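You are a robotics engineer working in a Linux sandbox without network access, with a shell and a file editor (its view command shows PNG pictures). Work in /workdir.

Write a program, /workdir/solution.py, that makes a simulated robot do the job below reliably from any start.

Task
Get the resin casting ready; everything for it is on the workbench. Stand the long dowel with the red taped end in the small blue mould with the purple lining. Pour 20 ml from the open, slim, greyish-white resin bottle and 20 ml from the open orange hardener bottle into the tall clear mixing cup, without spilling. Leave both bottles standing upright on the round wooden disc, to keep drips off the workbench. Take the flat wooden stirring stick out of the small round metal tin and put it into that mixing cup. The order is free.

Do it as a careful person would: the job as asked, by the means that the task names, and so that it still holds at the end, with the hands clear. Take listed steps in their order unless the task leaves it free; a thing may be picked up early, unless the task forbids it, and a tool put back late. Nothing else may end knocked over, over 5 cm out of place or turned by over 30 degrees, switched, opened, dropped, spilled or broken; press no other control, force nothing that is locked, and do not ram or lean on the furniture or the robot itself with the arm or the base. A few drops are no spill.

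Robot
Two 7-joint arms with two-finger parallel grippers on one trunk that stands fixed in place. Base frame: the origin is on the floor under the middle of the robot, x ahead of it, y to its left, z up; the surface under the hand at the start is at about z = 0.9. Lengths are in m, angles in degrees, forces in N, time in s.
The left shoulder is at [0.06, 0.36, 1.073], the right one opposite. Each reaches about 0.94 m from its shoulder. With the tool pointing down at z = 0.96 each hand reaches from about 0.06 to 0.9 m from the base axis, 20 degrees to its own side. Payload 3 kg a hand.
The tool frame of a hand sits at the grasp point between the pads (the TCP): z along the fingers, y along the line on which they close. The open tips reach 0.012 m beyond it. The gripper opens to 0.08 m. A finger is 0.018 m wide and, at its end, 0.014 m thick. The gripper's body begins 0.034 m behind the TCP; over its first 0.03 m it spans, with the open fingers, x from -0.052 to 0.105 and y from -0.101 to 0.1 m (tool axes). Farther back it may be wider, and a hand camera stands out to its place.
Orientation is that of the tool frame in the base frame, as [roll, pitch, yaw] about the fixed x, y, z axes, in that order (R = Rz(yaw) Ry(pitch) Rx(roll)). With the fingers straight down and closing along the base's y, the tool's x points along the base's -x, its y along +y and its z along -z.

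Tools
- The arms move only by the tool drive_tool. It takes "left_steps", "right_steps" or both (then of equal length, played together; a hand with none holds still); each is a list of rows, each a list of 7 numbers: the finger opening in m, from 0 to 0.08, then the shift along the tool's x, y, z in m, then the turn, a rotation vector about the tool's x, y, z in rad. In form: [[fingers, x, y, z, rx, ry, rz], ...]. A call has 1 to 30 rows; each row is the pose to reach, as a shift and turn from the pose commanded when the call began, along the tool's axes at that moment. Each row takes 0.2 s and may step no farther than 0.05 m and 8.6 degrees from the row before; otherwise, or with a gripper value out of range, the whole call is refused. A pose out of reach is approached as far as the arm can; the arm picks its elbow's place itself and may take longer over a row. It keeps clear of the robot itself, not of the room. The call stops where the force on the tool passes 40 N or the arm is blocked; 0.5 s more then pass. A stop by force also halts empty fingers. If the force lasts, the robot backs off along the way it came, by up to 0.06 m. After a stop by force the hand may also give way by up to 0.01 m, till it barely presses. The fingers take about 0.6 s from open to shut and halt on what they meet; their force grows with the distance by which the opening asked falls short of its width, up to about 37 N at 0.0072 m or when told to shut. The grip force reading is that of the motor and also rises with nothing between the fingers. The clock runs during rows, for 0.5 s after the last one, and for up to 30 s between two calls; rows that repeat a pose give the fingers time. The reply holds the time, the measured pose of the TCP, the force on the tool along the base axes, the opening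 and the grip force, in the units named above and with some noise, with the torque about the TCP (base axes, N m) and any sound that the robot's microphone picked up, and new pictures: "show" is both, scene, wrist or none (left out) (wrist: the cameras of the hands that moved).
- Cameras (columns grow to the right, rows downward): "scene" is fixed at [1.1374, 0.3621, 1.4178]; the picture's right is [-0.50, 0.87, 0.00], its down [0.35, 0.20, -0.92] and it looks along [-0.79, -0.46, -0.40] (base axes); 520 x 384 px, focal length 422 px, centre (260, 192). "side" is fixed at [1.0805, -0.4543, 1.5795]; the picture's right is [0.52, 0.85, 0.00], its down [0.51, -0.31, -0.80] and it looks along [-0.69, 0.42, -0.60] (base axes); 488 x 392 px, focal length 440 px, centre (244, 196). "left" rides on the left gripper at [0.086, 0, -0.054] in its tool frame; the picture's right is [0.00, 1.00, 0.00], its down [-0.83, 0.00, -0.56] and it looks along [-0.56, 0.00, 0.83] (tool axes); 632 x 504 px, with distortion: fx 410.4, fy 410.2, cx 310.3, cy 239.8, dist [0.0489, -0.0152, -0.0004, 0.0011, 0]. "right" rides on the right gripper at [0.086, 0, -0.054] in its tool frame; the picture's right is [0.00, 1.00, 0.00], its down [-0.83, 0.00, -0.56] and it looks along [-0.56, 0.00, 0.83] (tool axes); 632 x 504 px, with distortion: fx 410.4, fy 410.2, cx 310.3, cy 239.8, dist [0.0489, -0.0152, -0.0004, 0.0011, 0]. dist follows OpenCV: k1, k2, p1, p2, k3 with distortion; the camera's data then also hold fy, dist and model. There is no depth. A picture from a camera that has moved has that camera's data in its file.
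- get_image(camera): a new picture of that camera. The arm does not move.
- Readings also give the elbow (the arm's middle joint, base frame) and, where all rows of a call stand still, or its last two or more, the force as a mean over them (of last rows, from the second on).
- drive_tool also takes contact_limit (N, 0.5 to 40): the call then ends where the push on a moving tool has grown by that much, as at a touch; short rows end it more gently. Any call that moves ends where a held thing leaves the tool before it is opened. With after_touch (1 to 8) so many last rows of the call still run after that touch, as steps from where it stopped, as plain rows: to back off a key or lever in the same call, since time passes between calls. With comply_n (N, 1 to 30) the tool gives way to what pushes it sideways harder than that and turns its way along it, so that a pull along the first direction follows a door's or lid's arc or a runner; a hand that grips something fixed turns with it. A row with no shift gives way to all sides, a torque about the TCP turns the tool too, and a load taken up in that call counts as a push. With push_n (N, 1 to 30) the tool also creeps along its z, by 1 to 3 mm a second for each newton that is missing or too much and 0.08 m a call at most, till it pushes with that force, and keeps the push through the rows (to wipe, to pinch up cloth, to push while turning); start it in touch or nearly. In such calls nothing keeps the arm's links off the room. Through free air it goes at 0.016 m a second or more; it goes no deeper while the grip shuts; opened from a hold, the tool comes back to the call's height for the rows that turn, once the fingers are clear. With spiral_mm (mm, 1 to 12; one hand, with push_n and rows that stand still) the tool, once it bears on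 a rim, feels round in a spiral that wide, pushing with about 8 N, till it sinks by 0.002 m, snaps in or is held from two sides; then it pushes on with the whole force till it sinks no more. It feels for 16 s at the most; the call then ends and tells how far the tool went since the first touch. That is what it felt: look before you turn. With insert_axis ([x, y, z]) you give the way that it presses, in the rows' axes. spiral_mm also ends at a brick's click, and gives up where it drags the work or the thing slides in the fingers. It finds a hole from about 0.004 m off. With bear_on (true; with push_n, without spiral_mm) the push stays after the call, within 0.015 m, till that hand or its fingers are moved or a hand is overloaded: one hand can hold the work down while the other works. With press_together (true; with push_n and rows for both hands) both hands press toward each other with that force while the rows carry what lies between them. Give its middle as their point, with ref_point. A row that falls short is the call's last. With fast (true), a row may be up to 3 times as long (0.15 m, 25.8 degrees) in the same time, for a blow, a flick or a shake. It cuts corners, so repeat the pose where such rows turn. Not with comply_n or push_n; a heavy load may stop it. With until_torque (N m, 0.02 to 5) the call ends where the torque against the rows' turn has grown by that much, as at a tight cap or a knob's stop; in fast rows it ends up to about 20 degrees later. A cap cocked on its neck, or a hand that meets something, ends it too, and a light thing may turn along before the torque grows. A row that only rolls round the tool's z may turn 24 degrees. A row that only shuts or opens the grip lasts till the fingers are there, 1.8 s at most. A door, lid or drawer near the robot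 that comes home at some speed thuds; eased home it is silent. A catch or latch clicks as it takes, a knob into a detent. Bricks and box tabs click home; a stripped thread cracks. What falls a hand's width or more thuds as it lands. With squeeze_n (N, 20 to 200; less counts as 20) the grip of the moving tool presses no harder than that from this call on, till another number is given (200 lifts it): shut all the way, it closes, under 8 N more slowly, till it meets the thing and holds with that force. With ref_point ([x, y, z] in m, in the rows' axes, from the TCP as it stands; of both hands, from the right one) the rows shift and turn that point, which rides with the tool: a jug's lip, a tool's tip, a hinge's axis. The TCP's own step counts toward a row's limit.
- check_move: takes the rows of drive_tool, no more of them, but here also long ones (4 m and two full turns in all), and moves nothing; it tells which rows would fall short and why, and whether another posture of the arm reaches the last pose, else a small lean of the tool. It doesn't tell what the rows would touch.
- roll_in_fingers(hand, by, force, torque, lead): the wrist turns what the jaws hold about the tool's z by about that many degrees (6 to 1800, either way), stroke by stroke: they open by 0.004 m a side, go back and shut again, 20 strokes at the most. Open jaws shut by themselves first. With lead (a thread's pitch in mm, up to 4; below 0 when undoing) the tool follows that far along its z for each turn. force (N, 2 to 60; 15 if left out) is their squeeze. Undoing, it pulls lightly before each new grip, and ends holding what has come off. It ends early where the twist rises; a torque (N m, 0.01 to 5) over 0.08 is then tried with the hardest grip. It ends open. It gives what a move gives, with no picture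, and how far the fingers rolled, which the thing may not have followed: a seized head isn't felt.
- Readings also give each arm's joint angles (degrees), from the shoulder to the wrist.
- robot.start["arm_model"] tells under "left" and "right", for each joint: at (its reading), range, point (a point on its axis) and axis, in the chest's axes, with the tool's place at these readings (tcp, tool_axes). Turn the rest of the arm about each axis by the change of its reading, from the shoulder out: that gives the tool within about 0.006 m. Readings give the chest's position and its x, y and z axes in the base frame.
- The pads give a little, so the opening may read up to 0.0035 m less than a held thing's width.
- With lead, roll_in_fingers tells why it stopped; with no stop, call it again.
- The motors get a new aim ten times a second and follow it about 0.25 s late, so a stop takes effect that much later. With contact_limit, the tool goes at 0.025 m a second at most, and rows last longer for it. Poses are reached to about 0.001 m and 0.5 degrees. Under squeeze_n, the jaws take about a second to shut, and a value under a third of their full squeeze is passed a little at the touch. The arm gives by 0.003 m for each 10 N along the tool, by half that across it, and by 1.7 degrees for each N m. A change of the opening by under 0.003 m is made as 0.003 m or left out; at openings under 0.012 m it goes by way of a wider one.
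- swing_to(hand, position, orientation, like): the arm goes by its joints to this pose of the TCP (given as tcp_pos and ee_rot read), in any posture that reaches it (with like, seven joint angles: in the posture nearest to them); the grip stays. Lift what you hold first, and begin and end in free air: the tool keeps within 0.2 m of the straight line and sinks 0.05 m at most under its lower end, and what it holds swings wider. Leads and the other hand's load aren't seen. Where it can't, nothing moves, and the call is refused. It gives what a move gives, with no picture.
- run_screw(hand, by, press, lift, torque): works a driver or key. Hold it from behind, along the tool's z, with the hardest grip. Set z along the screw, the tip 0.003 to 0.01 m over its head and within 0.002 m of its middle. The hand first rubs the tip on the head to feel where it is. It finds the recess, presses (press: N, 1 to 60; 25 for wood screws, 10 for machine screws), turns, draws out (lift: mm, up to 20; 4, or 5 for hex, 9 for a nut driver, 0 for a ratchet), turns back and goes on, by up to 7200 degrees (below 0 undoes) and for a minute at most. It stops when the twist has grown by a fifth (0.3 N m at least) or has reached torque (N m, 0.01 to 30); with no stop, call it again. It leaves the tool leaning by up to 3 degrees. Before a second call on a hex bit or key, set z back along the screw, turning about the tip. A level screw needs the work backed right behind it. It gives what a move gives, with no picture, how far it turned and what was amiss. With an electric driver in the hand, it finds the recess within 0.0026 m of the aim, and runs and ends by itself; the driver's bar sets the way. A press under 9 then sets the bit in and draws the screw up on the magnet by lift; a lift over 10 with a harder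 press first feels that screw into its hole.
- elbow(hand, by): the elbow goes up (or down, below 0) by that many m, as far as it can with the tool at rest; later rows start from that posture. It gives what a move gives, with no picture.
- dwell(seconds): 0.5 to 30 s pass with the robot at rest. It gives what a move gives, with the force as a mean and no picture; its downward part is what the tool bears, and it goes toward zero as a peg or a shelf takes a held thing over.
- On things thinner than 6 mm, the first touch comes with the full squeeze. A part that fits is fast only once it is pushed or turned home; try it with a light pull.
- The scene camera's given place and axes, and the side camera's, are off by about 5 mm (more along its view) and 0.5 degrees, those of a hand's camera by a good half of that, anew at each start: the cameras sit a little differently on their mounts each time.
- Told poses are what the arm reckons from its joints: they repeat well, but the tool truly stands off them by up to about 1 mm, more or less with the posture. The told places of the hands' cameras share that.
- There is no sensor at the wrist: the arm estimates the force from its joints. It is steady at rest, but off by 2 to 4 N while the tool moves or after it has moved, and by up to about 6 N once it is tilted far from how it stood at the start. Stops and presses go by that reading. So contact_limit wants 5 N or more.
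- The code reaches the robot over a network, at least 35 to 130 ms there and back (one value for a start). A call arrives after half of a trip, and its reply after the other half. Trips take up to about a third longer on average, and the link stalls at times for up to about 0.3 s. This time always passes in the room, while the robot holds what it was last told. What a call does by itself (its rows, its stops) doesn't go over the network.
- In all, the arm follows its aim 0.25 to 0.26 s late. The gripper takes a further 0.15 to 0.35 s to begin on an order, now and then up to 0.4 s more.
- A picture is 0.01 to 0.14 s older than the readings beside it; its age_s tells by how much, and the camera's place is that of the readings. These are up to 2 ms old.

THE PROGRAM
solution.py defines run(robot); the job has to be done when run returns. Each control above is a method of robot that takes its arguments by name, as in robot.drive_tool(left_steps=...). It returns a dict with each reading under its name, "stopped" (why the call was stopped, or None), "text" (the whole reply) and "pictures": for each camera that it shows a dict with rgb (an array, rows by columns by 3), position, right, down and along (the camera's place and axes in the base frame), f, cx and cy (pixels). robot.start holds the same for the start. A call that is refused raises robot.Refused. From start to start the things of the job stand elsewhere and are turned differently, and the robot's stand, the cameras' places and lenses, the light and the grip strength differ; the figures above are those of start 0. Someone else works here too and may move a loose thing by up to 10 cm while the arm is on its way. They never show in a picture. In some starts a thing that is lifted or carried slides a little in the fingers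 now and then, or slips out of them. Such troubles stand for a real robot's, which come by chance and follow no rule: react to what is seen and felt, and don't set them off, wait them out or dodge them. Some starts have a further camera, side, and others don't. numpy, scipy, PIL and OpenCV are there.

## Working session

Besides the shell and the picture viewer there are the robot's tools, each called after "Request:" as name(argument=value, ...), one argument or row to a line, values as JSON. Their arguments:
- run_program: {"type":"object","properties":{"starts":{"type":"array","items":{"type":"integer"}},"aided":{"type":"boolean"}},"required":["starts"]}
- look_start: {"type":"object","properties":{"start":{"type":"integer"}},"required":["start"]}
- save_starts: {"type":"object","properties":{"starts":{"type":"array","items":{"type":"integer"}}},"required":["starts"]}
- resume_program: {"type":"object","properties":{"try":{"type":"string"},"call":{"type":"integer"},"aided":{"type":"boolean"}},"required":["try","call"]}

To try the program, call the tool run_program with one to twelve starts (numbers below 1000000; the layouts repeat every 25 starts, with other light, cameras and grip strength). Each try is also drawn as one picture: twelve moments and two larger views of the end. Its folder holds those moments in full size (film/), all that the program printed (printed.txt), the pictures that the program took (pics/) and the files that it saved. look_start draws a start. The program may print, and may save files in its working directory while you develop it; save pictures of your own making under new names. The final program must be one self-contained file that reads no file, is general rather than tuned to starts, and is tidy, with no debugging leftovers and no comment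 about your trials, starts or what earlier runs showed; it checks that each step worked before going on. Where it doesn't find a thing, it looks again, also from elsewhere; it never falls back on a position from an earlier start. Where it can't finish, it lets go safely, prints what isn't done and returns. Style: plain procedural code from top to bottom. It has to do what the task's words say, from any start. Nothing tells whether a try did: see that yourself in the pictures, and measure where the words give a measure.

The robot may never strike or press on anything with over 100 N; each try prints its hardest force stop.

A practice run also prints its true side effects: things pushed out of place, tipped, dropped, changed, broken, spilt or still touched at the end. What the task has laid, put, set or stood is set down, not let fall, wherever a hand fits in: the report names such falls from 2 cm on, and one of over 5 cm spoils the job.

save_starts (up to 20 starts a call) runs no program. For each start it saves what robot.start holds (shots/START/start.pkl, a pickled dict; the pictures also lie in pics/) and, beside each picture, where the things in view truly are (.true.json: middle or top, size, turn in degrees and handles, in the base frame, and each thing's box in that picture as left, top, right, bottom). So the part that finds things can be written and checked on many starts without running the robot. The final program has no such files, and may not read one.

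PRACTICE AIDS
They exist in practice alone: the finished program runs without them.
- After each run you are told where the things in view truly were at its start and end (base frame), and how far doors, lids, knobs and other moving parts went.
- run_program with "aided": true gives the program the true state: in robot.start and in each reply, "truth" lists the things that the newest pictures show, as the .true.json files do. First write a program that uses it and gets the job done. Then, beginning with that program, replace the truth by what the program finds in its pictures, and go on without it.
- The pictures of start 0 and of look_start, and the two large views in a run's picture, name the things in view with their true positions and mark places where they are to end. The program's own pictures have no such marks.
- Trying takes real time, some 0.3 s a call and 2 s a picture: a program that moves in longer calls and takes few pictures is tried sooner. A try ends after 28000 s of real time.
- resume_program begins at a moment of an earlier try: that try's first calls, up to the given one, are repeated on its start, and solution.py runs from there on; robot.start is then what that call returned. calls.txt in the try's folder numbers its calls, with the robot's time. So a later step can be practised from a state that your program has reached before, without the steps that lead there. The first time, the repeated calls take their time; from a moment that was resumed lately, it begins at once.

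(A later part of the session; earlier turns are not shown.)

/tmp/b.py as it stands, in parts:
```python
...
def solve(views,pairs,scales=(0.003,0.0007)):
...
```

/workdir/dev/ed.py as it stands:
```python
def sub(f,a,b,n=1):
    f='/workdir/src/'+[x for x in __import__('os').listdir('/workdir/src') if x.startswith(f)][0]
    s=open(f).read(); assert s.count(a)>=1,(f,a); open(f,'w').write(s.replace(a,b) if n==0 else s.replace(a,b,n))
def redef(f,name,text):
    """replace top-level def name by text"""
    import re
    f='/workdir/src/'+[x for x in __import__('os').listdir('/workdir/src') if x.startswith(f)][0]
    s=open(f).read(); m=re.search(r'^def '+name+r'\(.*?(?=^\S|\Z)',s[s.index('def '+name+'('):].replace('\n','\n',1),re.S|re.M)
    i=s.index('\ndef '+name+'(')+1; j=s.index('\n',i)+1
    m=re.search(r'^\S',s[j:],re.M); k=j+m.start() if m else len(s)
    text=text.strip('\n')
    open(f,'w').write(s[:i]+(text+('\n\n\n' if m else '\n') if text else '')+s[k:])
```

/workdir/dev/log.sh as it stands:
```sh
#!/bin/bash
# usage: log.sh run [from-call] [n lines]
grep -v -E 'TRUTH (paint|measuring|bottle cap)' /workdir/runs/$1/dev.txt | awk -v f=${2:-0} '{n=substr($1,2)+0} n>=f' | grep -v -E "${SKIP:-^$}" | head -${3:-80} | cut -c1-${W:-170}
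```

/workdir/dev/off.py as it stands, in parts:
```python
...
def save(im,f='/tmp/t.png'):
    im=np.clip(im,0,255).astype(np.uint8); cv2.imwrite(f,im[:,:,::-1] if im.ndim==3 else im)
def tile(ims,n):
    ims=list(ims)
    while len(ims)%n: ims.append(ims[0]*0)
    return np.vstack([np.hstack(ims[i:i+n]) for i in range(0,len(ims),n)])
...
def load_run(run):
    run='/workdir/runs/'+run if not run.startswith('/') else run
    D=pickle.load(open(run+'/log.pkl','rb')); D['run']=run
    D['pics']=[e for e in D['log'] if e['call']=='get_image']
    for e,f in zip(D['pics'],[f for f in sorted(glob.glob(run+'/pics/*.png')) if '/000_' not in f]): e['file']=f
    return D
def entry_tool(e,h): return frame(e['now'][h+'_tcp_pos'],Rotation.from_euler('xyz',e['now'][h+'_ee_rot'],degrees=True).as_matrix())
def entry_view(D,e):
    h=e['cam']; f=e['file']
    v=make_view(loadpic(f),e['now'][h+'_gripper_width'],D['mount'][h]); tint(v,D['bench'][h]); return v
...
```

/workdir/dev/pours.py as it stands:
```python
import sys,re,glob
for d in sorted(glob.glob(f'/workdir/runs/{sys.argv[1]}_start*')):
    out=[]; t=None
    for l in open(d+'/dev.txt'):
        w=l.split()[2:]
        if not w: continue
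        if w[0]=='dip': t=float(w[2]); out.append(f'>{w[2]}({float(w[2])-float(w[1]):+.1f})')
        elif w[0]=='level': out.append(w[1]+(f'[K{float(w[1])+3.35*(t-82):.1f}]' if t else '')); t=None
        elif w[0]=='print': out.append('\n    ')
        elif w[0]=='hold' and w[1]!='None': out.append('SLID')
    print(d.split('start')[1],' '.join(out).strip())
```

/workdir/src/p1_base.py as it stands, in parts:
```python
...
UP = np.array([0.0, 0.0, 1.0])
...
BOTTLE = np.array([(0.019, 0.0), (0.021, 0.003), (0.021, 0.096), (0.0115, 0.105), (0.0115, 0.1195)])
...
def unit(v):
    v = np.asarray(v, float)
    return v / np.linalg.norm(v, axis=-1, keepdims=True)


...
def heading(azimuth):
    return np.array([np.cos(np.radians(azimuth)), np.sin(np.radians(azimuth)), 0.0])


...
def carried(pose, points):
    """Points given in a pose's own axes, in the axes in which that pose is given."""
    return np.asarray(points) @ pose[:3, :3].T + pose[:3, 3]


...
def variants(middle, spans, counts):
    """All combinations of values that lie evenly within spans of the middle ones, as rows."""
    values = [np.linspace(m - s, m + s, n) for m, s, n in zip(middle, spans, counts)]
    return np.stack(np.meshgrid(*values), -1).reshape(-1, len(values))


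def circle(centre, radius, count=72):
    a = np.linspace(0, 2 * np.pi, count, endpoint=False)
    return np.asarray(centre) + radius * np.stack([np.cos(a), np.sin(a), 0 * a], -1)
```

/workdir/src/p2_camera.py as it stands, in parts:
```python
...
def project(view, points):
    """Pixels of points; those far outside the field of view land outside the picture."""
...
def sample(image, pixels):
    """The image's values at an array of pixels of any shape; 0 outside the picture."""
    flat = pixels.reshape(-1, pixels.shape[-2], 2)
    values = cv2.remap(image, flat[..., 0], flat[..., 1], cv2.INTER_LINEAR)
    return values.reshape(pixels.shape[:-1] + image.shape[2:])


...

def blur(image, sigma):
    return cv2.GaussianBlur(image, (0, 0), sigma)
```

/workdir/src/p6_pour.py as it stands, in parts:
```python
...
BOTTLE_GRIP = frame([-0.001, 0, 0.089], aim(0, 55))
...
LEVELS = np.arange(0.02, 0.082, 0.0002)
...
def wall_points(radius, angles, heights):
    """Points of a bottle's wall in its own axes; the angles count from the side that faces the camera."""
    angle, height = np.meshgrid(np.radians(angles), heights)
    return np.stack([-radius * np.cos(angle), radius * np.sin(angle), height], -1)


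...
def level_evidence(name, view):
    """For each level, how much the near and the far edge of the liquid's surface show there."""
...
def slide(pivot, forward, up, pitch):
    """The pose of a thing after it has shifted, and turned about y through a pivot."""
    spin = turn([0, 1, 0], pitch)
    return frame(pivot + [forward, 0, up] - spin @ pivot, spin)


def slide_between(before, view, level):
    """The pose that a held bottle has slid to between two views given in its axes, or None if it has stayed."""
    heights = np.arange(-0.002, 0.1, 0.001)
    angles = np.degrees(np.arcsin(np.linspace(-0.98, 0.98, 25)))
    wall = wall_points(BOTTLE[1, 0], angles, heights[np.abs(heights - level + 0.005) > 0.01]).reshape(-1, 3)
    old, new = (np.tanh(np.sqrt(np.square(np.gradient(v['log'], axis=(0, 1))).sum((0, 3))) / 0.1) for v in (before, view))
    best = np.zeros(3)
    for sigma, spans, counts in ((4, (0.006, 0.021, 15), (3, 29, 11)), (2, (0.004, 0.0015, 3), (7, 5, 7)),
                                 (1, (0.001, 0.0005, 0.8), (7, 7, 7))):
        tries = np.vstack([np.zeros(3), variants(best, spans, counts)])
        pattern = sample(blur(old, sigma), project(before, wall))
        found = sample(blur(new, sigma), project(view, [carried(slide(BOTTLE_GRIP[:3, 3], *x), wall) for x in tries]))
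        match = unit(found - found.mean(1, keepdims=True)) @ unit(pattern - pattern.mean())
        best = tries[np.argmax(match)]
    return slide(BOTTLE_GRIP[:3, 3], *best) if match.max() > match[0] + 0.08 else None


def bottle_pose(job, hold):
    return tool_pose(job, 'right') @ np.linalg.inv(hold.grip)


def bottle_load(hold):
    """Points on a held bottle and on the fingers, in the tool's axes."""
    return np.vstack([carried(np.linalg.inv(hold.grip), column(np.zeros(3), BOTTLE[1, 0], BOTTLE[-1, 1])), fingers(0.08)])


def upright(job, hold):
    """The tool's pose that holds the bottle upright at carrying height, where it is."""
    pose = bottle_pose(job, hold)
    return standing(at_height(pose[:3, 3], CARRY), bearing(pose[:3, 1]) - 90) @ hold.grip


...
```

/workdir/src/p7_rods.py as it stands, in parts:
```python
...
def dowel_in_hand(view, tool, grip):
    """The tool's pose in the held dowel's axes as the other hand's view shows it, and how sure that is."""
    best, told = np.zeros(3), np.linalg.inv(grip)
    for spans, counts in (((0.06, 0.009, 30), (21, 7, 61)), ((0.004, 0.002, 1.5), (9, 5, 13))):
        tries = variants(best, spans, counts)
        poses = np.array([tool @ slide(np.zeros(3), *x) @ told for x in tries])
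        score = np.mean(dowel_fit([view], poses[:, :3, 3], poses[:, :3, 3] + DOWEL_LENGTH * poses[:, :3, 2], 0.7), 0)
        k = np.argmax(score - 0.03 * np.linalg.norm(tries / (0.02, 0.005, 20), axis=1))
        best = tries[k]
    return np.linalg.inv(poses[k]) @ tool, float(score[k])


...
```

```bash
cd /workdir; cat > /tmp/s2.py <<'EOF'
exec(open('dev/off.py').read())
ims=[]
for run,tag in (('013_start54','hardener shut'),('013_start54','hardener level'),('013_start37','hardener level'),('012_start36','hardener level'),('012_start36','resin level'),('013_start60','hardener over disc')):
    D=load_run(run); e=[e for e in D['pics'] if e['tag']==tag and e['cam']=='right'][0]
    ims.append(entry_view(D,e)['rgb'][30:504,176:456])
save(tile(ims,6))
EOF
python3 /tmp/s2.py
```

```text
(no output)
```

View /tmp/t.png

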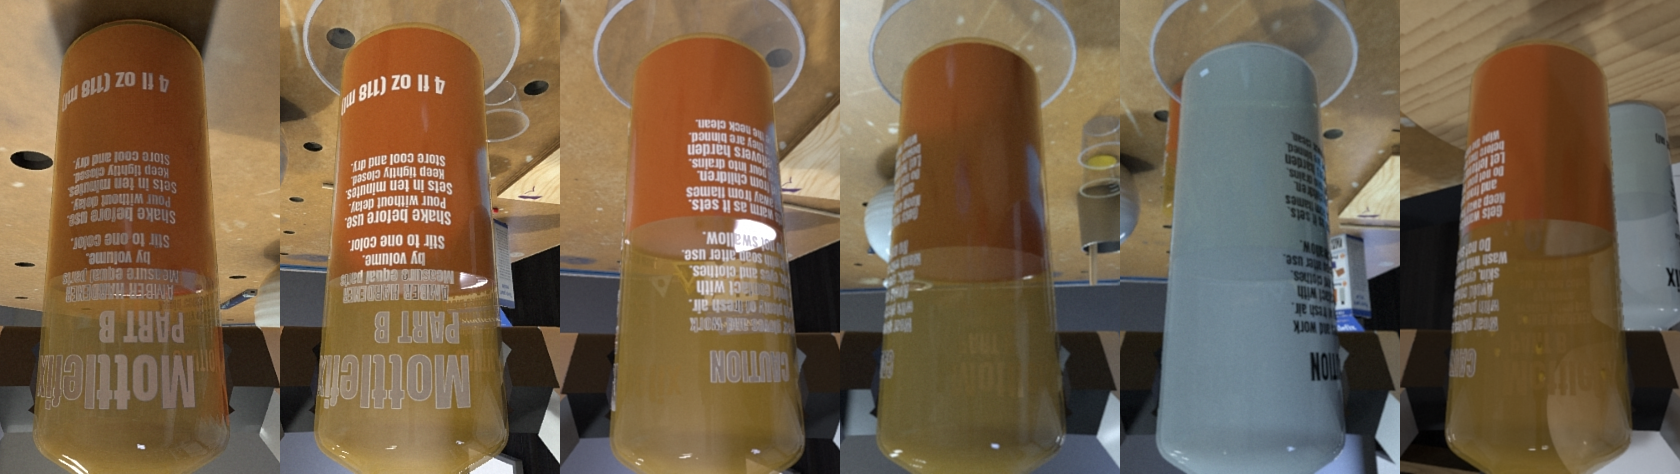

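```bash
cd /workdir; cat > /tmp/s3.py <<'EOF'
exec(open('dev/off.py').read())
def slid(x):
    """rows of (forward, aside, up, pitch, sway) -> poses"""
    spin = Rotation.from_rotvec(np.c_[x[:, 4], x[:, 3], 0 * x[:, 0]], degrees=True).as_matrix()
    poses = np.tile(np.eye(4), (len(x), 1, 1)); pivot=BOTTLE_GRIP[:3,3]
    poses[:, :3, :3], poses[:, :3, 3] = spin, pivot + x[:, :3] - spin @ pivot
    return poses
def limb(eye):
    """outline points and outward directions of a bottle in its own axes"""
    a = np.arctan2(eye[1], eye[0]); d = np.hypot(*eye[:2])
    pts=[];out=[]
    r=BOTTLE[1,0]
    for h in np.linspace(0.006,0.094,30):
        for s in (-1,1):
            n=heading(np.degrees(a+s*np.arccos(r/d))); pts.append(r*n+h*UP); out.append(n)
    for t in np.linspace(-60,60,21):
        n=heading(np.degrees(a)+t); p=FR*n+FH*UP; o=unit(np.cross(np.cross(UP,n),p-eye)); pts.append(p); out.append(o*np.sign(o@(n-UP)))
    return np.array(pts),np.array(out)
FR,FH=0.0208,0.001
def fit(view,stages):
    best=np.zeros(5)
    for width,spans,counts in stages:
        pose=slid(best[None])[0]
        pts,out=limb(carried(np.linalg.inv(pose),view['eye']))
        out=out*width*np.linalg.norm(pts-view['eye'],axis=1,keepdims=True)/view['K'][0,0]
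        tries=variants(best,spans,counts); P=slid(tries)
        im=blur(view['log'],0.5*width)
        a,b=(sample(im,project(view,np.einsum('nij,kj->nki',P[:,:3,:3],pts+s*out)+P[:,None,:3,3])) for s in(-1,1))
        score=np.tanh(np.linalg.norm(a-b,axis=-1)/SAT).mean(1)
        best=tries[np.argmax(score)]
    return best,score.max()
SAT=0.3
ST=[(5,(0.006,0.002,0.012,9,0),(5,3,13,13,1)),(2.5,(0.002,0.001,0.002,1.5,1),(5,5,5,7,5)),(1.5,(0.001,0.0004,0.001,0.8,0.4),(7,3,7,7,3)),(1.2,(0.0004,0.0002,0.0004,0.3,0.2),(7,3,7,7,3))]
if __name__=='__main__':
  for run in [f'013_start{s}' for s in (37,38,39,50,54,58,59,60)]+['012_start36','012_start28']:
    D=load_run(run)
    for name in ('resin','hardener'):
        out=[];cam=None
        for e in D['pics']:
            if e['tag'] in(name+' shut',name+' level',name+' over disc') and e['cam']=='right':
                v=entry_view(D,e)
                if 'shut' in e['tag']: back=BOTTLE_GRIP@np.linalg.inv(entry_tool(e,'right')); cam=carried(back,v['eye']),back[:3,:3]@v['axes']
                v['eye'],v['axes']=cam; t=time.time()
                x,sc=fit(v,ST)
                out.append(f"{e['tag'].split()[1][0]}({x[0]*1000:.1f},{x[2]*1000:.1f},{x[3]:.1f})")
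        print(run[-2:],name[0],round(sc,2),' '.join(out))
  print(time.time()-t)
EOF
python3 /tmp/s3.py
```

```text
37 r 0.83 s(1.6,1.2,1.4) l(0.6,3.0,1.9) l(0.2,2.1,0.7) l(0.6,3.1,1.9) l(0.6,3.5,2.2) o(-4.3,2.5,-2.4)
37 h 0.84 s(-0.4,-5.2,-3.6) l(-3.0,2.7,-2.5) l(-2.7,1.5,-3.3) l(-2.3,3.0,-1.8) l(-2.7,1.4,-3.5) o(-2.1,4.4,-0.6)
38 r 0.89 s(2.6,3.8,4.5) l(-2.1,2.8,-0.2) l(-2.2,2.8,-0.2) l(-1.1,2.7,0.6) l(-0.4,3.8,2.2) o(-1.1,2.8,0.9)
38 h 0.73 s(-4.4,-3.3,-7.5) l(-0.4,0.4,-2.1) l(1.6,4.1,0.9) l(3.2,2.7,1.2) l(2.6,3.3,1.2) o(-5.1,-0.3,-7.2)
39 r 0.91 s(-4.3,-0.3,-4.2) l(-2.4,2.4,-1.2) l(-1.8,2.8,-0.5) l(-1.9,3.3,-0.2) l(-2.1,0.8,-2.1) o(-2.9,3.3,-0.9)
39 h 0.81 s(-1.3,-3.3,-2.9) l(-0.4,1.3,-0.6) l(-0.4,-1.2,-2.6) l(-0.4,-0.6,-2.2) l(-0.4,-0.6,-2.2) o(-3.1,-0.9,-4.4)
50 r 0.89 s(0.3,-2.1,-3.0) l(1.3,0.9,0.2) l(2.1,-0.6,-0.3) l(2.7,0.5,1.1) o(1.9,-0.1,0.1)
50 h 0.84 s(-1.8,0.1,0.7) s(4.3,-1.7,4.4) l(-4.2,1.9,-2.4) l(-4.3,1.4,-2.9) l(-4.5,1.4,-3.1) l(-5.7,1.4,-4.2) l(-4.7,1.3,-3.5) o(-3.1,3.1,-1.0)
54 r 0.87 s(-1.2,2.7,-0.5) l(1.3,1.7,0.6) l(0.3,3.3,1.0) l(0.4,2.9,0.9) l(1.1,3.0,1.4) o(-2.6,1.9,-2.1)
54 h 0.84 s(-2.6,-0.3,-2.4) l(0.7,-2.6,-3.7) l(-0.4,-3.2,-5.1) l(-0.3,-1.3,-3.6) l(0.0,-0.9,-3.2) o(-1.8,3.1,-1.3)
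58 r 0.88 s(-0.4,2.7,-0.7) l(1.6,2.1,1.5) l(-1.0,2.0,-0.9) l(-3.6,1.6,-3.4) l(-0.6,1.9,-0.8) o(-0.6,2.6,-0.1)
58 h 0.71 s(-2.7,-2.2,-4.2) l(-2.1,2.9,-1.3) l(-1.9,4.5,-0.2) l(-1.8,3.7,-1.1) l(-1.9,2.9,-1.8) o(-2.6,-5.5,-7.2)
59 r 0.79 s(-1.6,2.5,-0.5) l(-1.9,4.3,0.3) l(-1.6,4.3,0.6) l(-1.7,4.5,0.6) l(-2.1,4.5,0.3) o(0.7,5.8,3.9)
59 h 0.85 s(0.1,1.9,-0.1) l(-0.3,2.9,-1.2) l(-0.3,4.4,-0.1) l(-0.5,1.4,-2.5) l(-0.3,2.1,-1.8) o(-0.8,4.1,-0.7)
60 r 0.85 s(-1.1,4.1,1.0) l(-3.7,3.3,-1.4) l(0.6,2.8,1.5) l(0.6,2.8,1.7) l(-0.1,3.0,1.4) l(-0.4,2.6,0.8) o(-2.6,2.7,-0.8)
60 h 0.91 s(-3.0,0.4,-1.8) l(-4.3,1.4,-4.5) l(-4.1,1.3,-4.7) l(-2.5,1.1,-3.6) l(-3.1,1.0,-4.2) l(-3.3,1.1,-4.2) l(-3.4,1.9,-3.6) o(-3.1,3.3,-2.2)
36 r 0.86 s(-0.1,2.7,-0.1) l(-1.0,1.0,-2.3) l(-1.6,1.6,-2.4) l(-1.4,1.3,-2.4) l(-0.6,1.5,-2.2) o(-0.4,2.1,-1.3)
36 h 0.79 s(0.6,3.4,1.3) l(0.5,0.5,-1.9) l(-0.2,0.3,-2.7) l(1.5,0.7,-1.1) l(0.3,0.5,-2.3) o(-1.0,-1.5,-4.9)
28 r 0.87 s(0.3,2.3,0.1) l(2.6,3.8,3.2) l(3.1,2.9,2.9) l(2.7,3.0,2.5) l(3.1,3.0,2.9) l(3.3,2.9,2.9) o(1.9,1.7,0.9)
28 h 0.86 s(0.0,-1.7,-2.8) l(3.4,-0.6,-0.4) l(-0.4,0.1,-2.6) l(-0.3,2.1,-1.1) l(-0.3,2.2,-1.1) l(-0.4,2.3,-1.1) o(0.6,3.1,0.2)
0.7749166488647461
```

```bash
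cd /workdir; cat > /tmp/s4.py <<'EOF'
exec(open('dev/off.py').read())
def slides(x):
    """rows of (forward, up, pitch, roll, aside, sway) -> poses"""
    spin = Rotation.from_euler('zyx', x[:, [3,2,5]], degrees=True).as_matrix()
    poses = np.tile(np.eye(4), (len(x), 1, 1)); pivot=np.array([0,0,BOTTLE_GRIP[2,3]])
    poses[:, :3, :3], poses[:, :3, 3] = spin, pivot + x[:, [0,4,1]] - spin @ pivot
    return poses
def edges(v): return np.tanh(np.sqrt(np.square(np.gradient(v['log'], axis=(0, 1))).sum((0, 3))) / 0.1)
def track(before, view, level):
    heights = np.arange(-0.002, 0.1, 0.0006)
    angles = np.degrees(np.arcsin(np.linspace(-0.97, 0.97, 49)))
    wall = wall_points(BOTTLE[1, 0], angles, heights[np.abs(heights - level + 0.005) > 0.01]).reshape(-1, 3)
    old,new=edges(before),edges(view)
    def found(image,tries,pts):
        P=slides(tries); return sample(image,project(view,pts@P[:,:3,:3].transpose(0,2,1)+P[:,None,:3,3]))
    tries=variants(np.zeros(6),(0.004,0.015,8,8,0,0),(3,21,5,3,1,1))
    pattern=sample(blur(old,4),project(before,wall[::5])); f=found(blur(new,4),tries,wall[::5])
    match=unit(f-f.mean(1,keepdims=True))@unit(pattern-pattern.mean())
    x=tries[np.argmax(match-0.02*np.linalg.norm(tries/SP,axis=1))]
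    for sigma in (3,3,3,1.5,1.5,1.5,0.8,0.8,0.8,0.8):
        a,b=(blur(im,sigma)-blur(im,3*sigma+2) for im in (old,new))
        pattern=sample(a,project(before,wall))
        steps=np.diag(SP)*0.05
        f=found(b,np.vstack([x,x+steps,x-steps]),wall)
        J=((f[1:7]-f[7:])/0.1).T; r=f[0]-pattern
        s=pattern.std(); w=1/(1+(r/(0.7*s))**2)/s**2
        x=x-SP*np.linalg.solve((J.T*w)@J+PR*np.eye(6),(J.T*w)@r+PR*x/SP)
    f=found(b,np.vstack([np.zeros(6),x]),wall)
    match=unit(f-f.mean(1,keepdims=True))@unit(pattern-pattern.mean())
    return x,match
SP=np.array([0.003,0.004,3,6,0.001,1]); PR=100
if __name__=='__main__':
  for run in [f'013_start{s}' for s in (37,38,39,50,54,58,59,60)]+['012_start36','012_start28']:
    D=load_run(run)
    for name in ('resin','hardener'):
        out=[];cam=None
        for e in D['pics']:
            if e['tag'] in(name+' shut',name+' level',name+' over disc') and e['cam']=='right':
                v=entry_view(D,e)
                if 'shut' in e['tag']: back=BOTTLE_GRIP@np.linalg.inv(entry_tool(e,'right')); cam=carried(back,v['eye']),back[:3,:3]@v['axes']
                v['eye'],v['axes']=cam; t=time.time()
                if 'shut' not in e['tag']:
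                    x,m=track(prev,v,lev)
                    out.append(f"{e['tag'].split()[1][0]}({x[0]*1000:.1f},{x[1]*1000:.1f},{x[2]:.1f},{x[3]:.0f}|{m[0]*100:.0f}>{m[1]*100:.0f})")
                prev=v; lev=LEVELS[np.argmax(level_evidence(name,v))]
        print(run[-2:],name[0],' '.join(out))
  print(time.time()-t)
EOF
python3 /tmp/s4.py
```

```text
37 r l(-0.1,0.1,-0.1,0|62>64) l(0.0,0.0,-0.0,-0|88>93) l(-0.0,0.0,-0.0,-0|90>91) l(-0.0,0.0,-0.0,0|91>91) o(0.1,-0.1,0.2,0|71>72)
37 h l(-0.3,0.0,-0.3,0|52>52) l(0.0,-0.0,-0.0,0|88>88) l(-0.0,0.0,-0.0,0|86>86) l(-0.0,0.0,-0.1,0|86>86) o(-0.1,0.0,-0.0,-0|64>64)
38 r l(0.1,-0.0,-0.1,-0|59>60) l(-0.0,0.0,0.0,-0|93>93) l(-0.1,-0.0,-0.0,0|89>90) l(0.0,0.0,-0.0,-0|88>88) o(-0.2,-0.0,-0.0,0|59>60)
38 h l(-0.1,0.1,-0.3,-0|62>63) l(-0.0,0.0,-0.0,-0|93>93) l(0.0,-0.0,0.0,-0|94>94) l(-0.1,0.0,-0.1,-0|91>91) o(-0.1,0.0,-0.1,-0|68>68)
39 r l(-0.1,-0.1,-0.0,0|60>60) l(-0.1,0.0,-0.1,0|91>92) l(0.0,-0.0,-0.0,-0|90>91) l(-0.1,0.0,-0.1,0|88>88) o(-0.0,-0.1,0.0,-0|62>62)
39 h l(-0.1,0.0,-0.2,0|37>36) l(0.0,0.0,-0.0,-0|74>77) l(-0.0,0.0,-0.1,0|73>74) l(0.2,0.0,0.1,-0|77>80) o(0.2,-0.1,-0.0,-0|38>38)
50 r l(-0.5,-0.1,-0.2,3|38>62) l(1.2,-0.2,0.8,0|55>68) l(-0.1,-0.1,-0.0,0|94>95) o(0.1,-0.0,0.0,-0|79>79)
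50 h l(-0.6,0.1,-0.6,-0|48>51) l(-0.0,0.1,-0.1,-0|80>86) l(0.1,0.0,0.0,0|90>91) l(-0.0,0.0,-0.1,-0|82>83) l(-0.0,0.0,-0.1,0|74>75) o(0.1,-0.0,0.0,-0|60>60)
54 r l(0.1,0.0,-0.2,-0|67>70) l(-0.0,0.0,-0.0,-0|87>89) l(-0.0,-0.0,-0.0,0|89>89) l(0.0,0.0,-0.0,0|89>89) o(-0.2,0.0,-0.0,1|67>68)
54 h l(1.5,-0.6,-0.5,2|12>30) l(-0.0,0.0,-0.0,0|76>76) l(-0.0,-0.0,-0.0,0|90>90) l(-0.0,-0.0,-0.0,0|86>86) o(-0.0,0.0,-0.0,-0|72>72)
58 r l(0.0,0.0,0.1,0|53>54) l(0.1,0.1,-0.0,0|80>86) l(0.0,0.0,-0.0,0|85>86) l(0.0,0.0,-0.0,0|88>89) o(-0.0,-0.0,0.1,0|70>71)
58 h l(0.5,1.4,0.4,6|23>18) l(0.1,0.1,-0.1,-0|69>76) l(0.2,0.1,-0.0,-0|71>78) l(-0.1,-0.0,-0.2,0|61>64) o(0.0,0.1,0.1,-0|31>30)
59 r l(0.0,0.0,-0.0,-0|61>62) l(-0.0,0.0,-0.1,-0|79>84) l(-0.0,0.0,0.0,-0|85>88) l(-0.1,0.0,-0.0,-0|88>89) o(-0.0,-0.0,0.2,0|61>61)
59 h l(0.2,0.0,-0.4,0|38>39) l(0.1,0.1,0.1,-0|75>75) l(-0.1,-0.0,-0.1,0|71>72) l(0.1,0.1,0.1,-0|76>77) o(-0.3,0.1,-0.2,-0|38>38)
60 r l(-0.1,-0.0,-0.3,0|69>71) l(0.0,0.0,0.0,0|69>69) l(-0.0,-0.0,0.0,-0|93>93) l(-0.0,-0.0,-0.0,-0|93>94) l(-0.1,-0.0,-0.0,0|84>84) o(0.1,-0.0,0.2,-0|62>64)
60 h l(0.1,0.0,-0.5,-1|51>52) l(0.0,0.0,-0.1,-0|85>88) l(-0.2,0.1,-0.0,-0|58>60) l(0.0,-0.0,-0.1,-0|88>90) l(-0.1,-0.0,-0.1,-0|86>89) l(-0.1,-0.0,-0.1,-0|86>89) o(-0.0,-0.0,0.0,-0|57>58)
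36 r l(0.1,-0.0,-0.1,-0|63>67) l(-0.0,-0.0,-0.1,0|88>89) l(-0.0,-0.0,-0.0,0|89>89) l(0.7,-0.1,-0.0,1|62>82) o(-0.1,-0.0,-0.0,0|69>70)
36 h l(1.1,0.4,-1.1,-1|38>25) l(0.1,0.0,-0.0,0|79>80) l(-0.0,0.1,-0.1,-0|81>82) l(0.0,0.0,-0.0,-0|82>82) o(-0.1,-0.0,-0.1,-0|49>49)
28 r l(-0.0,0.0,-0.0,-0|67>67) l(-0.0,0.0,-0.0,0|90>90) l(0.0,0.0,-0.0,0|89>89) l(-0.0,0.0,-0.1,0|94>94) l(0.0,0.0,-0.0,0|91>91) o(-0.1,0.0,0.0,0|67>68)
28 h l(-0.2,0.1,-0.4,0|45>44) l(-0.1,0.0,-0.1,-0|80>81) l(-0.0,0.0,-0.0,0|84>84) l(-0.0,0.0,-0.0,0|85>85) l(0.0,0.0,0.0,-0|82>82) o(-0.2,0.1,-0.1,-0|43>44)
0.6467819213867188
```

```bash
cd /workdir; cat > /tmp/e4.py <<'EOF'
exec(open('dev/ed.py').read())
redef('p6','slide','')
sub('p1','def circle(','''def slides(pivot, changes):
    """Poses that shift a thing and turn it about a pivot; a change is a shift, then turns about z, y and x."""
    poses = np.tile(np.eye(4), (len(changes), 1, 1))
    poses[:, :3, :3] = Rotation.from_euler('zyx', changes[:, 3:], degrees=True).as_matrix()
    poses[:, :3, 3] = pivot + changes[:, :3] - poses[:, :3, :3] @ pivot
    return poses


def circle(''')
sub('p2','''def blur(image, sigma):
    return cv2.GaussianBlur(image, (0, 0), sigma)
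''','''def blur(image, sigma):
    return cv2.GaussianBlur(image, (0, 0), sigma)


def edge_layers(view):
    """The strength of a view's edges, from coarse to fine."""
    edges = np.tanh(np.sqrt(np.square(np.gradient(view['log'], axis=(0, 1))).sum((0, 3))) / 0.1)
    return [blur(edges, sigma) - blur(edges, 3 * sigma + 2) for sigma in (4, 2, 1)]


def likeness(patterns, pattern):
    """From -1 to 1: how much each of some patterns is like a given one."""
    return unit(patterns - patterns.mean(-1, keepdims=True)) @ unit(pattern - pattern.mean())
''')
redef('p6','slide_between','''
def slide_between(before, view, level):
    """The pose that a held bottle has slid to between two views given in its axes, or None if it has stayed.

    The bottle's print and outline are followed from one view to the other; a roll about its axis is left out."""
    heights = np.arange(-0.002, 0.1, 0.0008)
    angles = np.degrees(np.arcsin(np.linspace(-0.97, 0.97, 43)))
    wall = wall_points(BOTTLE[1, 0], angles, heights[np.abs(heights - level + 0.005) > 0.01]).reshape(-1, 3)
    patterns, layers = [sample(layer, project(before, wall)) for layer in edge_layers(before)], edge_layers(view)
    pivot, usual = BOTTLE_GRIP[2, 3] * UP, np.array([0.003, 0.001, 0.004, 6, 3, 1])

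    def shown(layer, changes, points=wall):
        return sample(layer, project(view, [carried(pose, points) for pose in slides(pivot, changes)]))

    tries = variants(np.zeros(6), (0.004, 0, 0.018, 10, 12, 0), (3, 1, 25, 5, 7, 1))
    rough = likeness(shown(layers[0], tries, wall[::5]), patterns[0][::5]) - 0.03 * np.linalg.norm(tries / usual, axis=1)
    fits = [np.zeros(6)]
    for x in [np.zeros(6), *[tries[np.argmax(rough + (tries[:, 3] == roll))] for roll in np.unique(tries[:, 3])]]:
        for layer, pattern in 2 * [(layers[0], patterns[0])] + 3 * [(layers[1], patterns[1])] + 4 * [(layers[2], patterns[2])]:
            found = shown(layer, np.vstack([x, x + 0.05 * np.diag(usual), x - 0.05 * np.diag(usual)])) / pattern.std()
            slopes, error = (found[1:7] - found[7:]) / 0.1, found[0] - pattern / pattern.std()
            weighted = slopes / (1 + 2 * error ** 2)
            x = x - usual * np.linalg.solve(weighted @ slopes.T + 70 * np.eye(6), weighted @ error + 70 * x / usual)
        fits.append(x)
    match = likeness(shown(layers[2], np.array(fits)), patterns[2])
    best = fits[np.argmax(match)] * [1, 1, 1, 0, 1, 1]
    #DEV
    note(None, 'match', (fits[np.argmax(match)] * [1000, 1000, 1000, 1, 1, 1]).round(1).tolist(), match[0].round(2), match.max().round(2))
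    #END
    return slides(pivot, best[None])[0] if match.max() > match[0] + 0.08 else None
''')
sub('p7',"""    best, told = np.zeros(3), np.linalg.inv(grip)
    for spans, counts in (((0.06, 0.009, 30), (21, 7, 61)), ((0.004, 0.002, 1.5), (9, 5, 13))):
        tries = variants(best, spans, counts)
        poses = np.array([tool @ slide(np.zeros(3), *x) @ told for x in tries])
""","""    best = np.zeros(6)
    for spans, counts in (((0.06, 0, 0.009, 0, 30, 0), (21, 1, 7, 1, 61, 1)), ((0.004, 0, 0.002, 0, 1.5, 0), (9, 1, 5, 1, 13, 1))):
        tries = variants(best, spans, counts)
        poses = tool @ slides(np.zeros(3), tries) @ np.linalg.inv(grip)
""")
sub('p7',"np.linalg.norm(tries / (0.02, 0.005, 20), axis=1)","np.linalg.norm(tries[:, ::2] / (0.02, 0.005, 20), axis=1)")
EOF
python3 /tmp/e4.py; cat > /tmp/s5.py <<'EOF'
exec(open('dev/off.py').read())
R=[]
def note(j,*a): R.append(a)
for run in [f'013_start{s}' for s in (37,38,39,50,54,58,59,60)]+[f'012_start{s}' for s in (26,27,28,30,31,32,36)]:
    D=load_run(run)
    for name in ('resin','hardener'):
        out=[];cam=None
        for e in D['pics']:
            if e['tag'] in(name+' shut',name+' level',name+' over disc') and e['cam']=='right':
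                v=entry_view(D,e)
                if 'shut' in e['tag']: back=BOTTLE_GRIP@np.linalg.inv(entry_tool(e,'right')); cam=carried(back,v['eye']),back[:3,:3]@v['axes']
                v['eye'],v['axes']=cam; t=time.time()
                if 'shut' not in e['tag']:
                    m=slide_between(prev,v,lev); _,x,a,b=R[-1]
                    out.append(f"{e['tag'].split()[1][0]}{x if b-a>0.05 else ''}{a*100:.0f}+{(b-a)*100:.0f}")
                prev=v; lev=LEVELS[np.argmax(level_evidence(name,v))]
        print(run[-2:],name[0],' '.join(out))
print(time.time()-t)
EOF
python3 /tmp/s5.py
```

```text
37 r l65+2 l91+3 l92+1 l93+0 o74+1
37 h l56+0 l90+0 l88+0 l89+0 o66+0
38 r l60+2 l94+1 l91+1 l90+0 o62+1
38 h l63+2 l94+0 l94+1 l92+0 o69+0
39 r l63+1 l93+1 l92+2 l91+0 o65+1
39 h l41+0 l76+3 l78+1 l82+2 o40+1
50 r l[-0.5, 0.0, -0.2, 3.2, -0.2, -0.1]43+22 l[1.6, -0.0, -0.3, -0.1, 1.1, 0.3]59+13 l96+0 o81+0
50 h l50+2 l83+4 l90+1 l81+1 l72+3 o60+1
54 r l72+2 l89+2 l91+0 l91+0 o71+2
54 h l[0.6, 0.1, 0.1, 3.1, -0.4, 0.1]18+50 l78+0 l92+0 l89+0 o73+0
58 r l56+2 l[0.1, -0.0, 0.1, 0.0, -0.0, -0.2]84+5 l88+0 l90+1 o73+1
58 h l25+2 l[0.1, -0.1, 0.1, -0.3, -0.0, -0.1]74+6 l[0.2, -0.0, 0.1, -0.2, -0.1, -0.1]75+6 l67+4 o35+0
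59 r l63+1 l83+3 l88+2 l89+2 o63+1
59 h l42+2 l79+1 l75+1 l80+0 o41+1
60 r l72+3 l72+0 l94+0 l95+0 l88+0 o67+1
60 h l53+4 l88+2 l60+4 l90+1 l88+3 l88+3 o59+1
26 r l[-0.2, -0.2, -0.0, -0.4, 0.3, -0.2]50+6 l93+3 l94+2 l92+1 o74+0
26 h l47+0 l90+1 l93+0 l90+0 o65+0
27 r l63+3 l[-0.1, -0.0, -0.2, -0.0, -0.0, 0.1]86+6 l[0.6, 0.1, -0.1, 2.6, -0.2, 0.1]53+35 l[1.1, 0.0, -0.1, 4.6, -0.3, 0.2]34+45 l87+4 o72+1
27 h l47+1 l82+0 l83+0 o[0.9, 0.1, -0.0, 3.7, -0.1, 0.2]23+30
28 r l70+0 l92+0 l91+0 l96+0 l92+0 o70+2
28 h l49+0 l84+0 l86+0 l87+0 l85+0 o47+1
30 r l62+1 l90+2 l91+2 l92+1 l90+1 o72+0
30 h l52+2 l78+2 l79+2 l83+1 l79+1 o52+0
31 r l69+2 l94+0 l[1.4, 0.0, 0.0, -1.6, 0.1, 0.2]34+38 l91+0 o76+1
31 h l54+0 l[1.1, 0.0, -0.0, 2.0, -0.0, 0.2]48+21 l84+1 l78+0 o61+0
32 r l65+2 l97+0 l93+1 l92+0 l94+0 o67+1
32 h l60+2 l91+1 l89+1 l92+1 o73+0
36 r l66+5 l91+0 l91+1 l[0.8, 0.0, -0.1, 1.7, 0.0, 0.2]68+18 o72+1
36 h l40+4 l82+1 l84+0 l85+0 o53+1
0.9029831886291504
```

```bash
cd /workdir; cat > /tmp/s6.py <<'EOF'
exec(open('dev/off.py').read())
D=load_run('013_start50'); V=[]
for e in D['pics']:
    if e['tag'] in('resin shut','resin level') and e['cam']=='right':
        v=entry_view(D,e)
        if 'shut' in e['tag']: back=BOTTLE_GRIP@np.linalg.inv(entry_tool(e,'right')); cam=carried(back,v['eye']),back[:3,:3]@v['axes']
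        v['eye'],v['axes']=cam; V.append(v)
src=open('src/p6_pour.py').read(); i=src.index('def slide_between'); j=src.index('def bottle_pose')
exec(src[i:j].replace("    best = fits","    print(np.c_[np.array(fits)*[1000,1000,1000,1,1,1],match].round(2))\n    best = fits"))
slide_between(V[1],V[2],0.0638)
a,b=V[1]['rgb'][60:504,196:446],V[2]['rgb'][60:504,196:446]
save(cv2.resize(np.hstack([a,b,np.dstack([a[...,1],b[...,1],b[...,1]])]),None,fx=2,fy=2,interpolation=cv2.INTER_CUBIC))
EOF
python3 /tmp/s6.py; python3 dev/pours.py 012 | grep -A1 -E '^(27|31|36)'
```

```text
[[ 0.    0.    0.    0.    0.    0.    0.59]
 [ 1.19 -0.04 -0.19  0.34  0.86  0.35  0.7 ]
 [ 1.2   0.23 -0.25 -1.9   0.78  0.02  0.63]
 [ 1.55 -0.   -0.3  -0.13  1.07  0.3   0.72]
 [ 1.19 -0.04 -0.19  0.34  0.86  0.35  0.7 ]
 [ 0.23 -0.02  0.04  2.8   0.32  0.41  0.63]
 [ 0.12  0.05  0.03  6.83  0.28  0.37  0.63]]
27 65.8 >82.2(+0.2) 60.2[K60.9] >84.5(+0.0) 52.6[K61.0] >84.5(-0.6) 52.4[K60.8] >86.5(+0.1) 45.6[K60.7] 
     63.6 >82.4(-0.3) 60.8[K62.1] >85.9(-0.1) 47.2[K60.3]
--
31 62.4 >83.2(+0.1) 56.8[K60.8] >85.5(+0.0) 50.0[K61.7] >86.3(-0.1) 46.4[K60.8] 
     64.0 >82.4(-0.2) 60.4[K61.7] >85.4(-0.2) 49.6[K61.0] >85.5(-0.2) 48.0[K59.7]
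--
36 58.8 >84.1(-0.1) 54.8[K61.8] >86.6(-0.5) 46.6[K62.0] >87.8(-0.2) 42.6[K62.0] 
     58.6 >83.9(-0.3) 54.2[K60.6] >87.0(+0.0) 44.2[K61.0] >87.3(+0.2) 43.2[K61.0]
```

View /tmp/t.png

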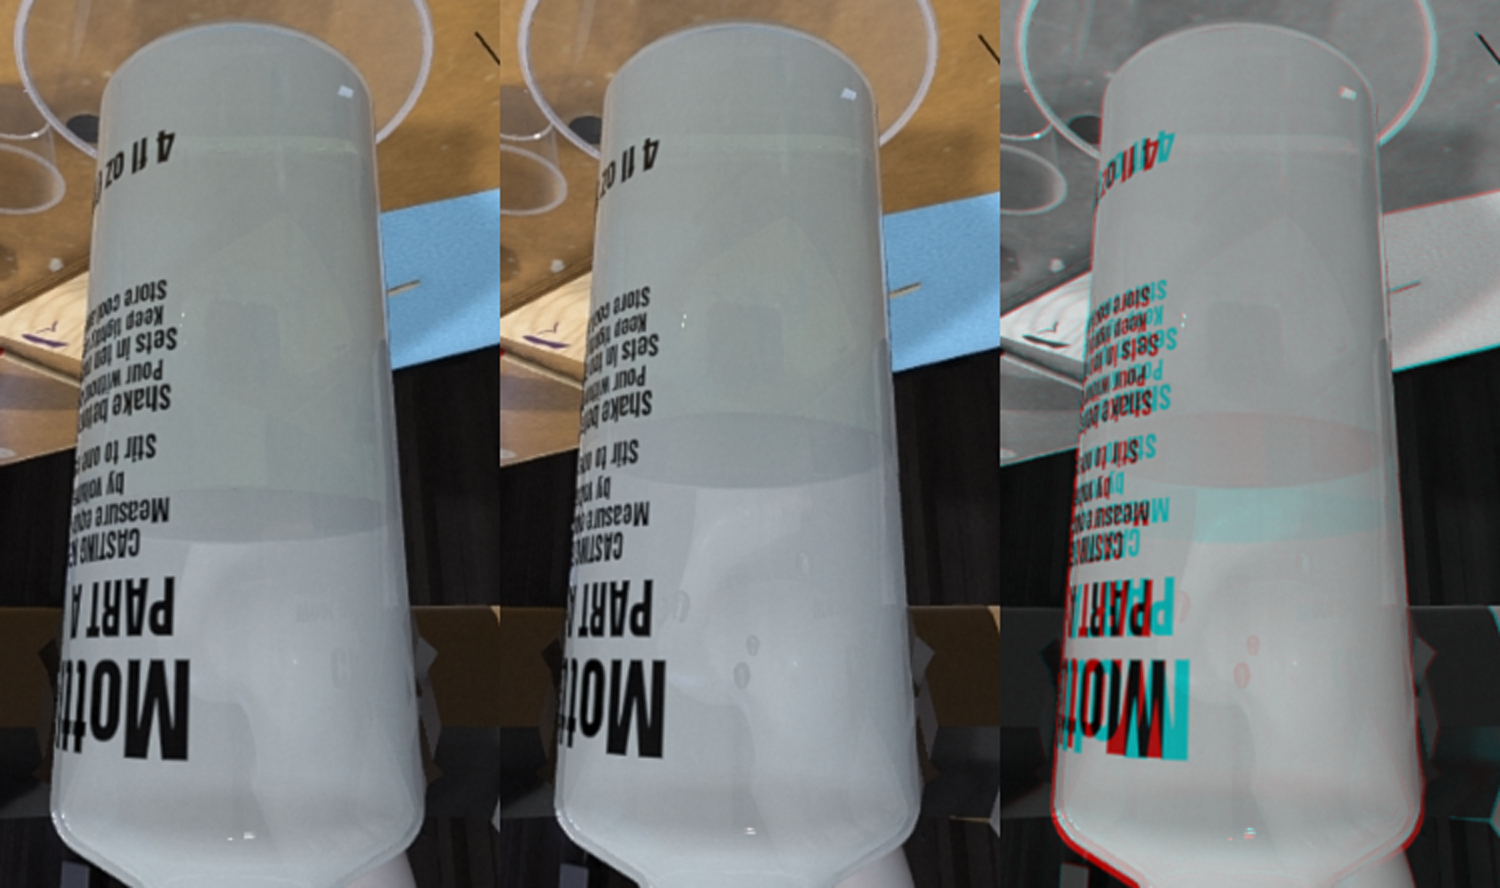

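```bash
cd /workdir; for s in 37 38 39 50 54 58 59 60; do echo "== $s $(grep calib runs/013_start$s/dev.txt | cut -d' ' -f4- | tr -s ' ' | tr '\n' ' ')"; for n in cup disc tin mould resin hardener; do grep -m1 "locate $n" runs/013_start$s/dev.txt | sed -E 's/.*locate ([a-z]+) \[[^]]*\]/\1/' | tr -s ' '| tr '\n' ' '; done; echo; done; SKIP='locate|on disc|calib|TRUTH (paint|meas|bottle)|stick in tin' dev/log.sh 013_start54 370 40;  SKIP='locate|on disc|calib|TRUTH (paint|meas|bottle)|stick in tin' dev/log.sh 013_start59 370 50
```

```text
== 37 1233 723 0.00074 [-2.1 0.9 -3.5 -0.6 4.2 2.9] 1860 1071 0.00072 [-2.1 -0.4 -2.2 2.5 0.7 0.8] 
cup 1.06 [0.5 0.5] disc 0.81 [1.5 0. ] tin 0.53 [1. 0.] mould 0.76 [0. 1.] resin 0.87 [ 0.3 -0.3] hardener 0.82 [0.7 0.3] 
== 38 1195 768 0.00053 [ 3.3 2.3 0.1 -1.3 1.6 -4.3] 2014 1208 0.00059 [ 1. -0.5 -5.3 0.5 -3.1 -1.1] 
cup 1.31 [0.5 0.5] disc 0.8 [ 0.5 -0. ] tin 0.57 [ 1. -0.] mould 0.79 [0. 1.] resin 0.84 [0.3 0.3] hardener 0.77 [0.7 0.7] 
== 39 986 498 0.00096 [ 0.6 -1. -0.2 -8.4 2. -1.2] 2207 1154 0.0009 [1.7 3.7 0.8 0. 1.1 3. ] 
cup 1.09 [0.5 0.5] disc 0.8 [0.5 1.5] tin 0.56 [1. 1.] mould 0.78 [0. 2.] resin 0.77 [1. 1.3] hardener 0.87 [-0. 0.3] 
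== 50 1241 734 0.00074 [-0.2 -0.3 0.8 -5.7 1.2 0.4] 2123 513 0.0016 [-2.4 -2.5 -1.8 -2.8 3.3 4.5] 
cup 1.01 [ 0.5 -2.5] disc 0.76 [ 0. -3.5] tin 0.5 [ 1. -1.] mould 0.72 [ 0. -2.] resin 0.88 [-0. -3.] hardener 0.81 [-1.3 -3. ] 
== 54 1411 910 0.00061 [ 0.1 0.4 6.7 -3.6 5.9 -3.6] 2037 1090 0.00079 [ 0.4 0.2 -0.8 -8.4 3.1 -1.4] 
cup 1.17 [-0.5 0.5] disc 0.79 [-0. 0.5] tin 0.52 [ 0. -0.] mould 0.78 [0. 0.] resin 0.92 [-0. 0.3] hardener 0.81 [0.7 1. ] 
== 58 1530 1076 0.0005 [ 0.3 -2. -0.8 -3.9 1.4 2.2] 1376 756 0.0008 [ 1.1 0.3 4. -3.2 1.7 0.8] 
cup 1.11 [-0.5 -0.5] disc 0.75 [ 0.5 -0.5] tin 0.62 [ 1. -1.] mould 0.79 [ 0. -1.] resin 0.76 [ 1. -1.7] hardener 0.85 [-0.7 -1.3] 
== 59 1542 1076 0.00053 [ 1.6 -0.6 5.3 2.9 -5.9 -1.1] 1776 943 0.00093 [-1.5 2.2 0.6 -2.1 -1.9 -3.5] 
cup 1.05 [1.5 0.5] disc 0.8 [4. 0.] tin 0.52 [1. 0.] mould 0.76 [ 1. -0.] resin 0.87 [ 3. -0.] hardener 0.8 [1. 0.7] 
== 60 1482 956 0.00061 [-3.3 0.1 4.3 1.3 6.6 6.7] 1820 1101 0.00069 [-0.1 -2. -6.1 -7. -4.2 -1.8] 
cup 1.11 [-0.5 0.5] disc 0.81 [1. 1.] tin 0.5 [ 0. -0.] mould 0.77 [0. 0.] resin 0.84 [0. 0.] hardener 0.91 [-1. 0.7] 
[377 618s] dowel 0.73 [-0.5  0.8 -0.3] elev 0/0 az -2/179.0
[377 618s] takes 64 [(0.55, ('left', (220, 0, 0)))] direct 4
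[377 618s] choose take the dowel 4 [(0.55, ('left', (220, 0, 0)))]
[381 646s] near dowel 1.0
[384 650s] gap 0.0054
[386 655s] choose put the dowel into the mould 12 [(0.84, 120)]
[387 662s] choose look at the mould 0 []
[390 674s] touch left True [0.656  0.2879 0.9127] short 0.0027
[391 675s] touch left True [0.6571 0.288  0.9128] short 0.0029
[392 677s] touch left True [0.6561 0.288  0.9129] short 0.0029
[393 678s] touch left True [0.6565 0.2878 0.9129] short 0.0029
[393 678s] Setback in standing the dowel in the mould: there is no clear way to look at the mould
[459 763s] dowel 0.71 [-0.5 -0.6 -1.7] elev 0/0 az -3/178.0
[459 763s] takes 70 [(0.52, ('left', (220, 0, 0)))] direct 4
[459 763s] choose take the dowel 4 [(0.52, ('left', (205, -13, 0)))]
[463 789s] near dowel 0.99
[466 794s] gap 0.0051
[468 799s] choose put the dowel into the mould 13 [(0.82, 165)]
[469 806s] choose look at the mould 59 [(0.93, (120, 65))]
[475 816s] watch mould [0.397 0.104 0.9  ] 0.79 [0. 0.]
[475 816s] in hand 0.9 slid 0.0026 error [ 0.1 -0.2 -1.8] elev 70/70 az 165/-15.0 [ 1.1 -0.2 -1. ] elev 71/70 az 165/-15.0
[546 908s] dowel in mould 0.91 [-2.1 -0.7  1.6] elev 50/49 az 165/-15.0
[546 908s] clock 908.3 calls 546 real 2451 {'resin': 19.9, 'hardener': 19.6} undone []
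[379 635s] dowel 0.82 [-0.5 -0.6 -0.9] elev 0/0 az 5/-176.0
[379 635s] takes 36 [(0.43, ('right', (40, 13, 180)))] direct 0
[379 635s] choose take the dowel 36 [(0.43, ('right', (40, 13, 180)))]
[383 666s] near dowel 0.98
[386 672s] gap 0.0057
[389 677s] choose lay the dowel down 2 [(0.66, (np.float64(0.58), np.float64(-0.04999999999999998), np.float64(60.0)))]
[392 694s] touch right True [ 0.5387 -0.1214  0.9149] short 0.0032
[393 695s] touch right True [ 0.5389 -0.1214  0.9149] short 0.0032
[460 781s] dowel 0.83 [-0.5 -2.4 -1.1] elev 0/0 az 60/-120.0
[460 781s] takes 451 [(0.68, ('left', (85, 0, 0)))] direct 4
[460 781s] choose take the dowel 4 [(0.68, ('left', (85, 0, 0)))]
[464 812s] near dowel 1.0
[467 818s] gap 0.0057
[469 822s] choose put the dowel into the mould 18 [(0.67, 105)]
[470 827s] choose look at the mould 6 [(0.65, (150, 65))]
[476 837s] watch mould [0.4   0.054 0.9  ] 0.81 [2. 1.]
[476 837s] in hand 0.65 slid 0.0086 error [-0.2  0.2 -2.7] elev 70/70 az 105/-76.0 [2.6 0.2 5.2] elev 70/70 az 105/-76.0
[477 839s] choose put the dowel into the mould 20 [(0.81, 90)]
[478 842s] choose look at the mould 12 [(0.89, (135, 65))]
[484 852s] watch mould [0.4   0.054 0.9  ] 0.76 [2. 1.]
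[484 852s] in hand 0.66 slid 0.0059 error [1.8 0.  6.1] elev 70/70 az 90/-90.0 [4.1 0.  0.2] elev 69/70 az 90/-90.0
[485 854s] choose put the dowel into the mould 19 [(0.72, 120)]
[486 858s] choose look at the mould 7 [(0.24, (45, 65))]
[487 860s] STOPPED stopped (right hand): the arm was blocked; the commanded pose is now the measured one
[489 871s] touch left True [ 0.5634 -0.0814  0.9138] short 0.0038
[490 872s] touch left True [ 0.5639 -0.0813  0.9138] short 0.0038
[490 872s] Setback in standing the dowel in the mould: the right arm stopped: stopped (right hand): the arm was blocked; the commanded pose is now the measured one
[557 958s] dowel 0.85 [-0.5 -2.1 -1.6] elev 0/0 az 59/-120.0
[557 958s] takes 425 [(0.68, ('left', (85, 0, 0)))] direct 4
[557 958s] choose take the dowel 4 [(0.51, ('left', (100, 13, 0)))]
[561 986s] near dowel 1.0
[564 991s] gap 0.0057
[566 996s] choose put the dowel into the mould 16 [(0.5, 75)]
[567 1000s] choose look at the mould 19 [(0.92, (120, 65))]
[573 1011s] watch mould [0.399 0.054 0.9  ] 0.74 [1. 1.]
[573 1011s] in hand 0.57 slid 0.0035 error [-0.7  0.5 -0.4] elev 70/70 az 75/-105.0 [0.3 0.5 1.1] elev 71/70 az 75/-105.0
[644 1106s] dowel in mould 0.93 [ 1.2 -0.1  0.3] elev 49/50 az 75/-106.0
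[644 1106s] clock 1105.5 calls 644 real 2916 {'resin': 20.6, 'hardener': 20.1} undone []
```

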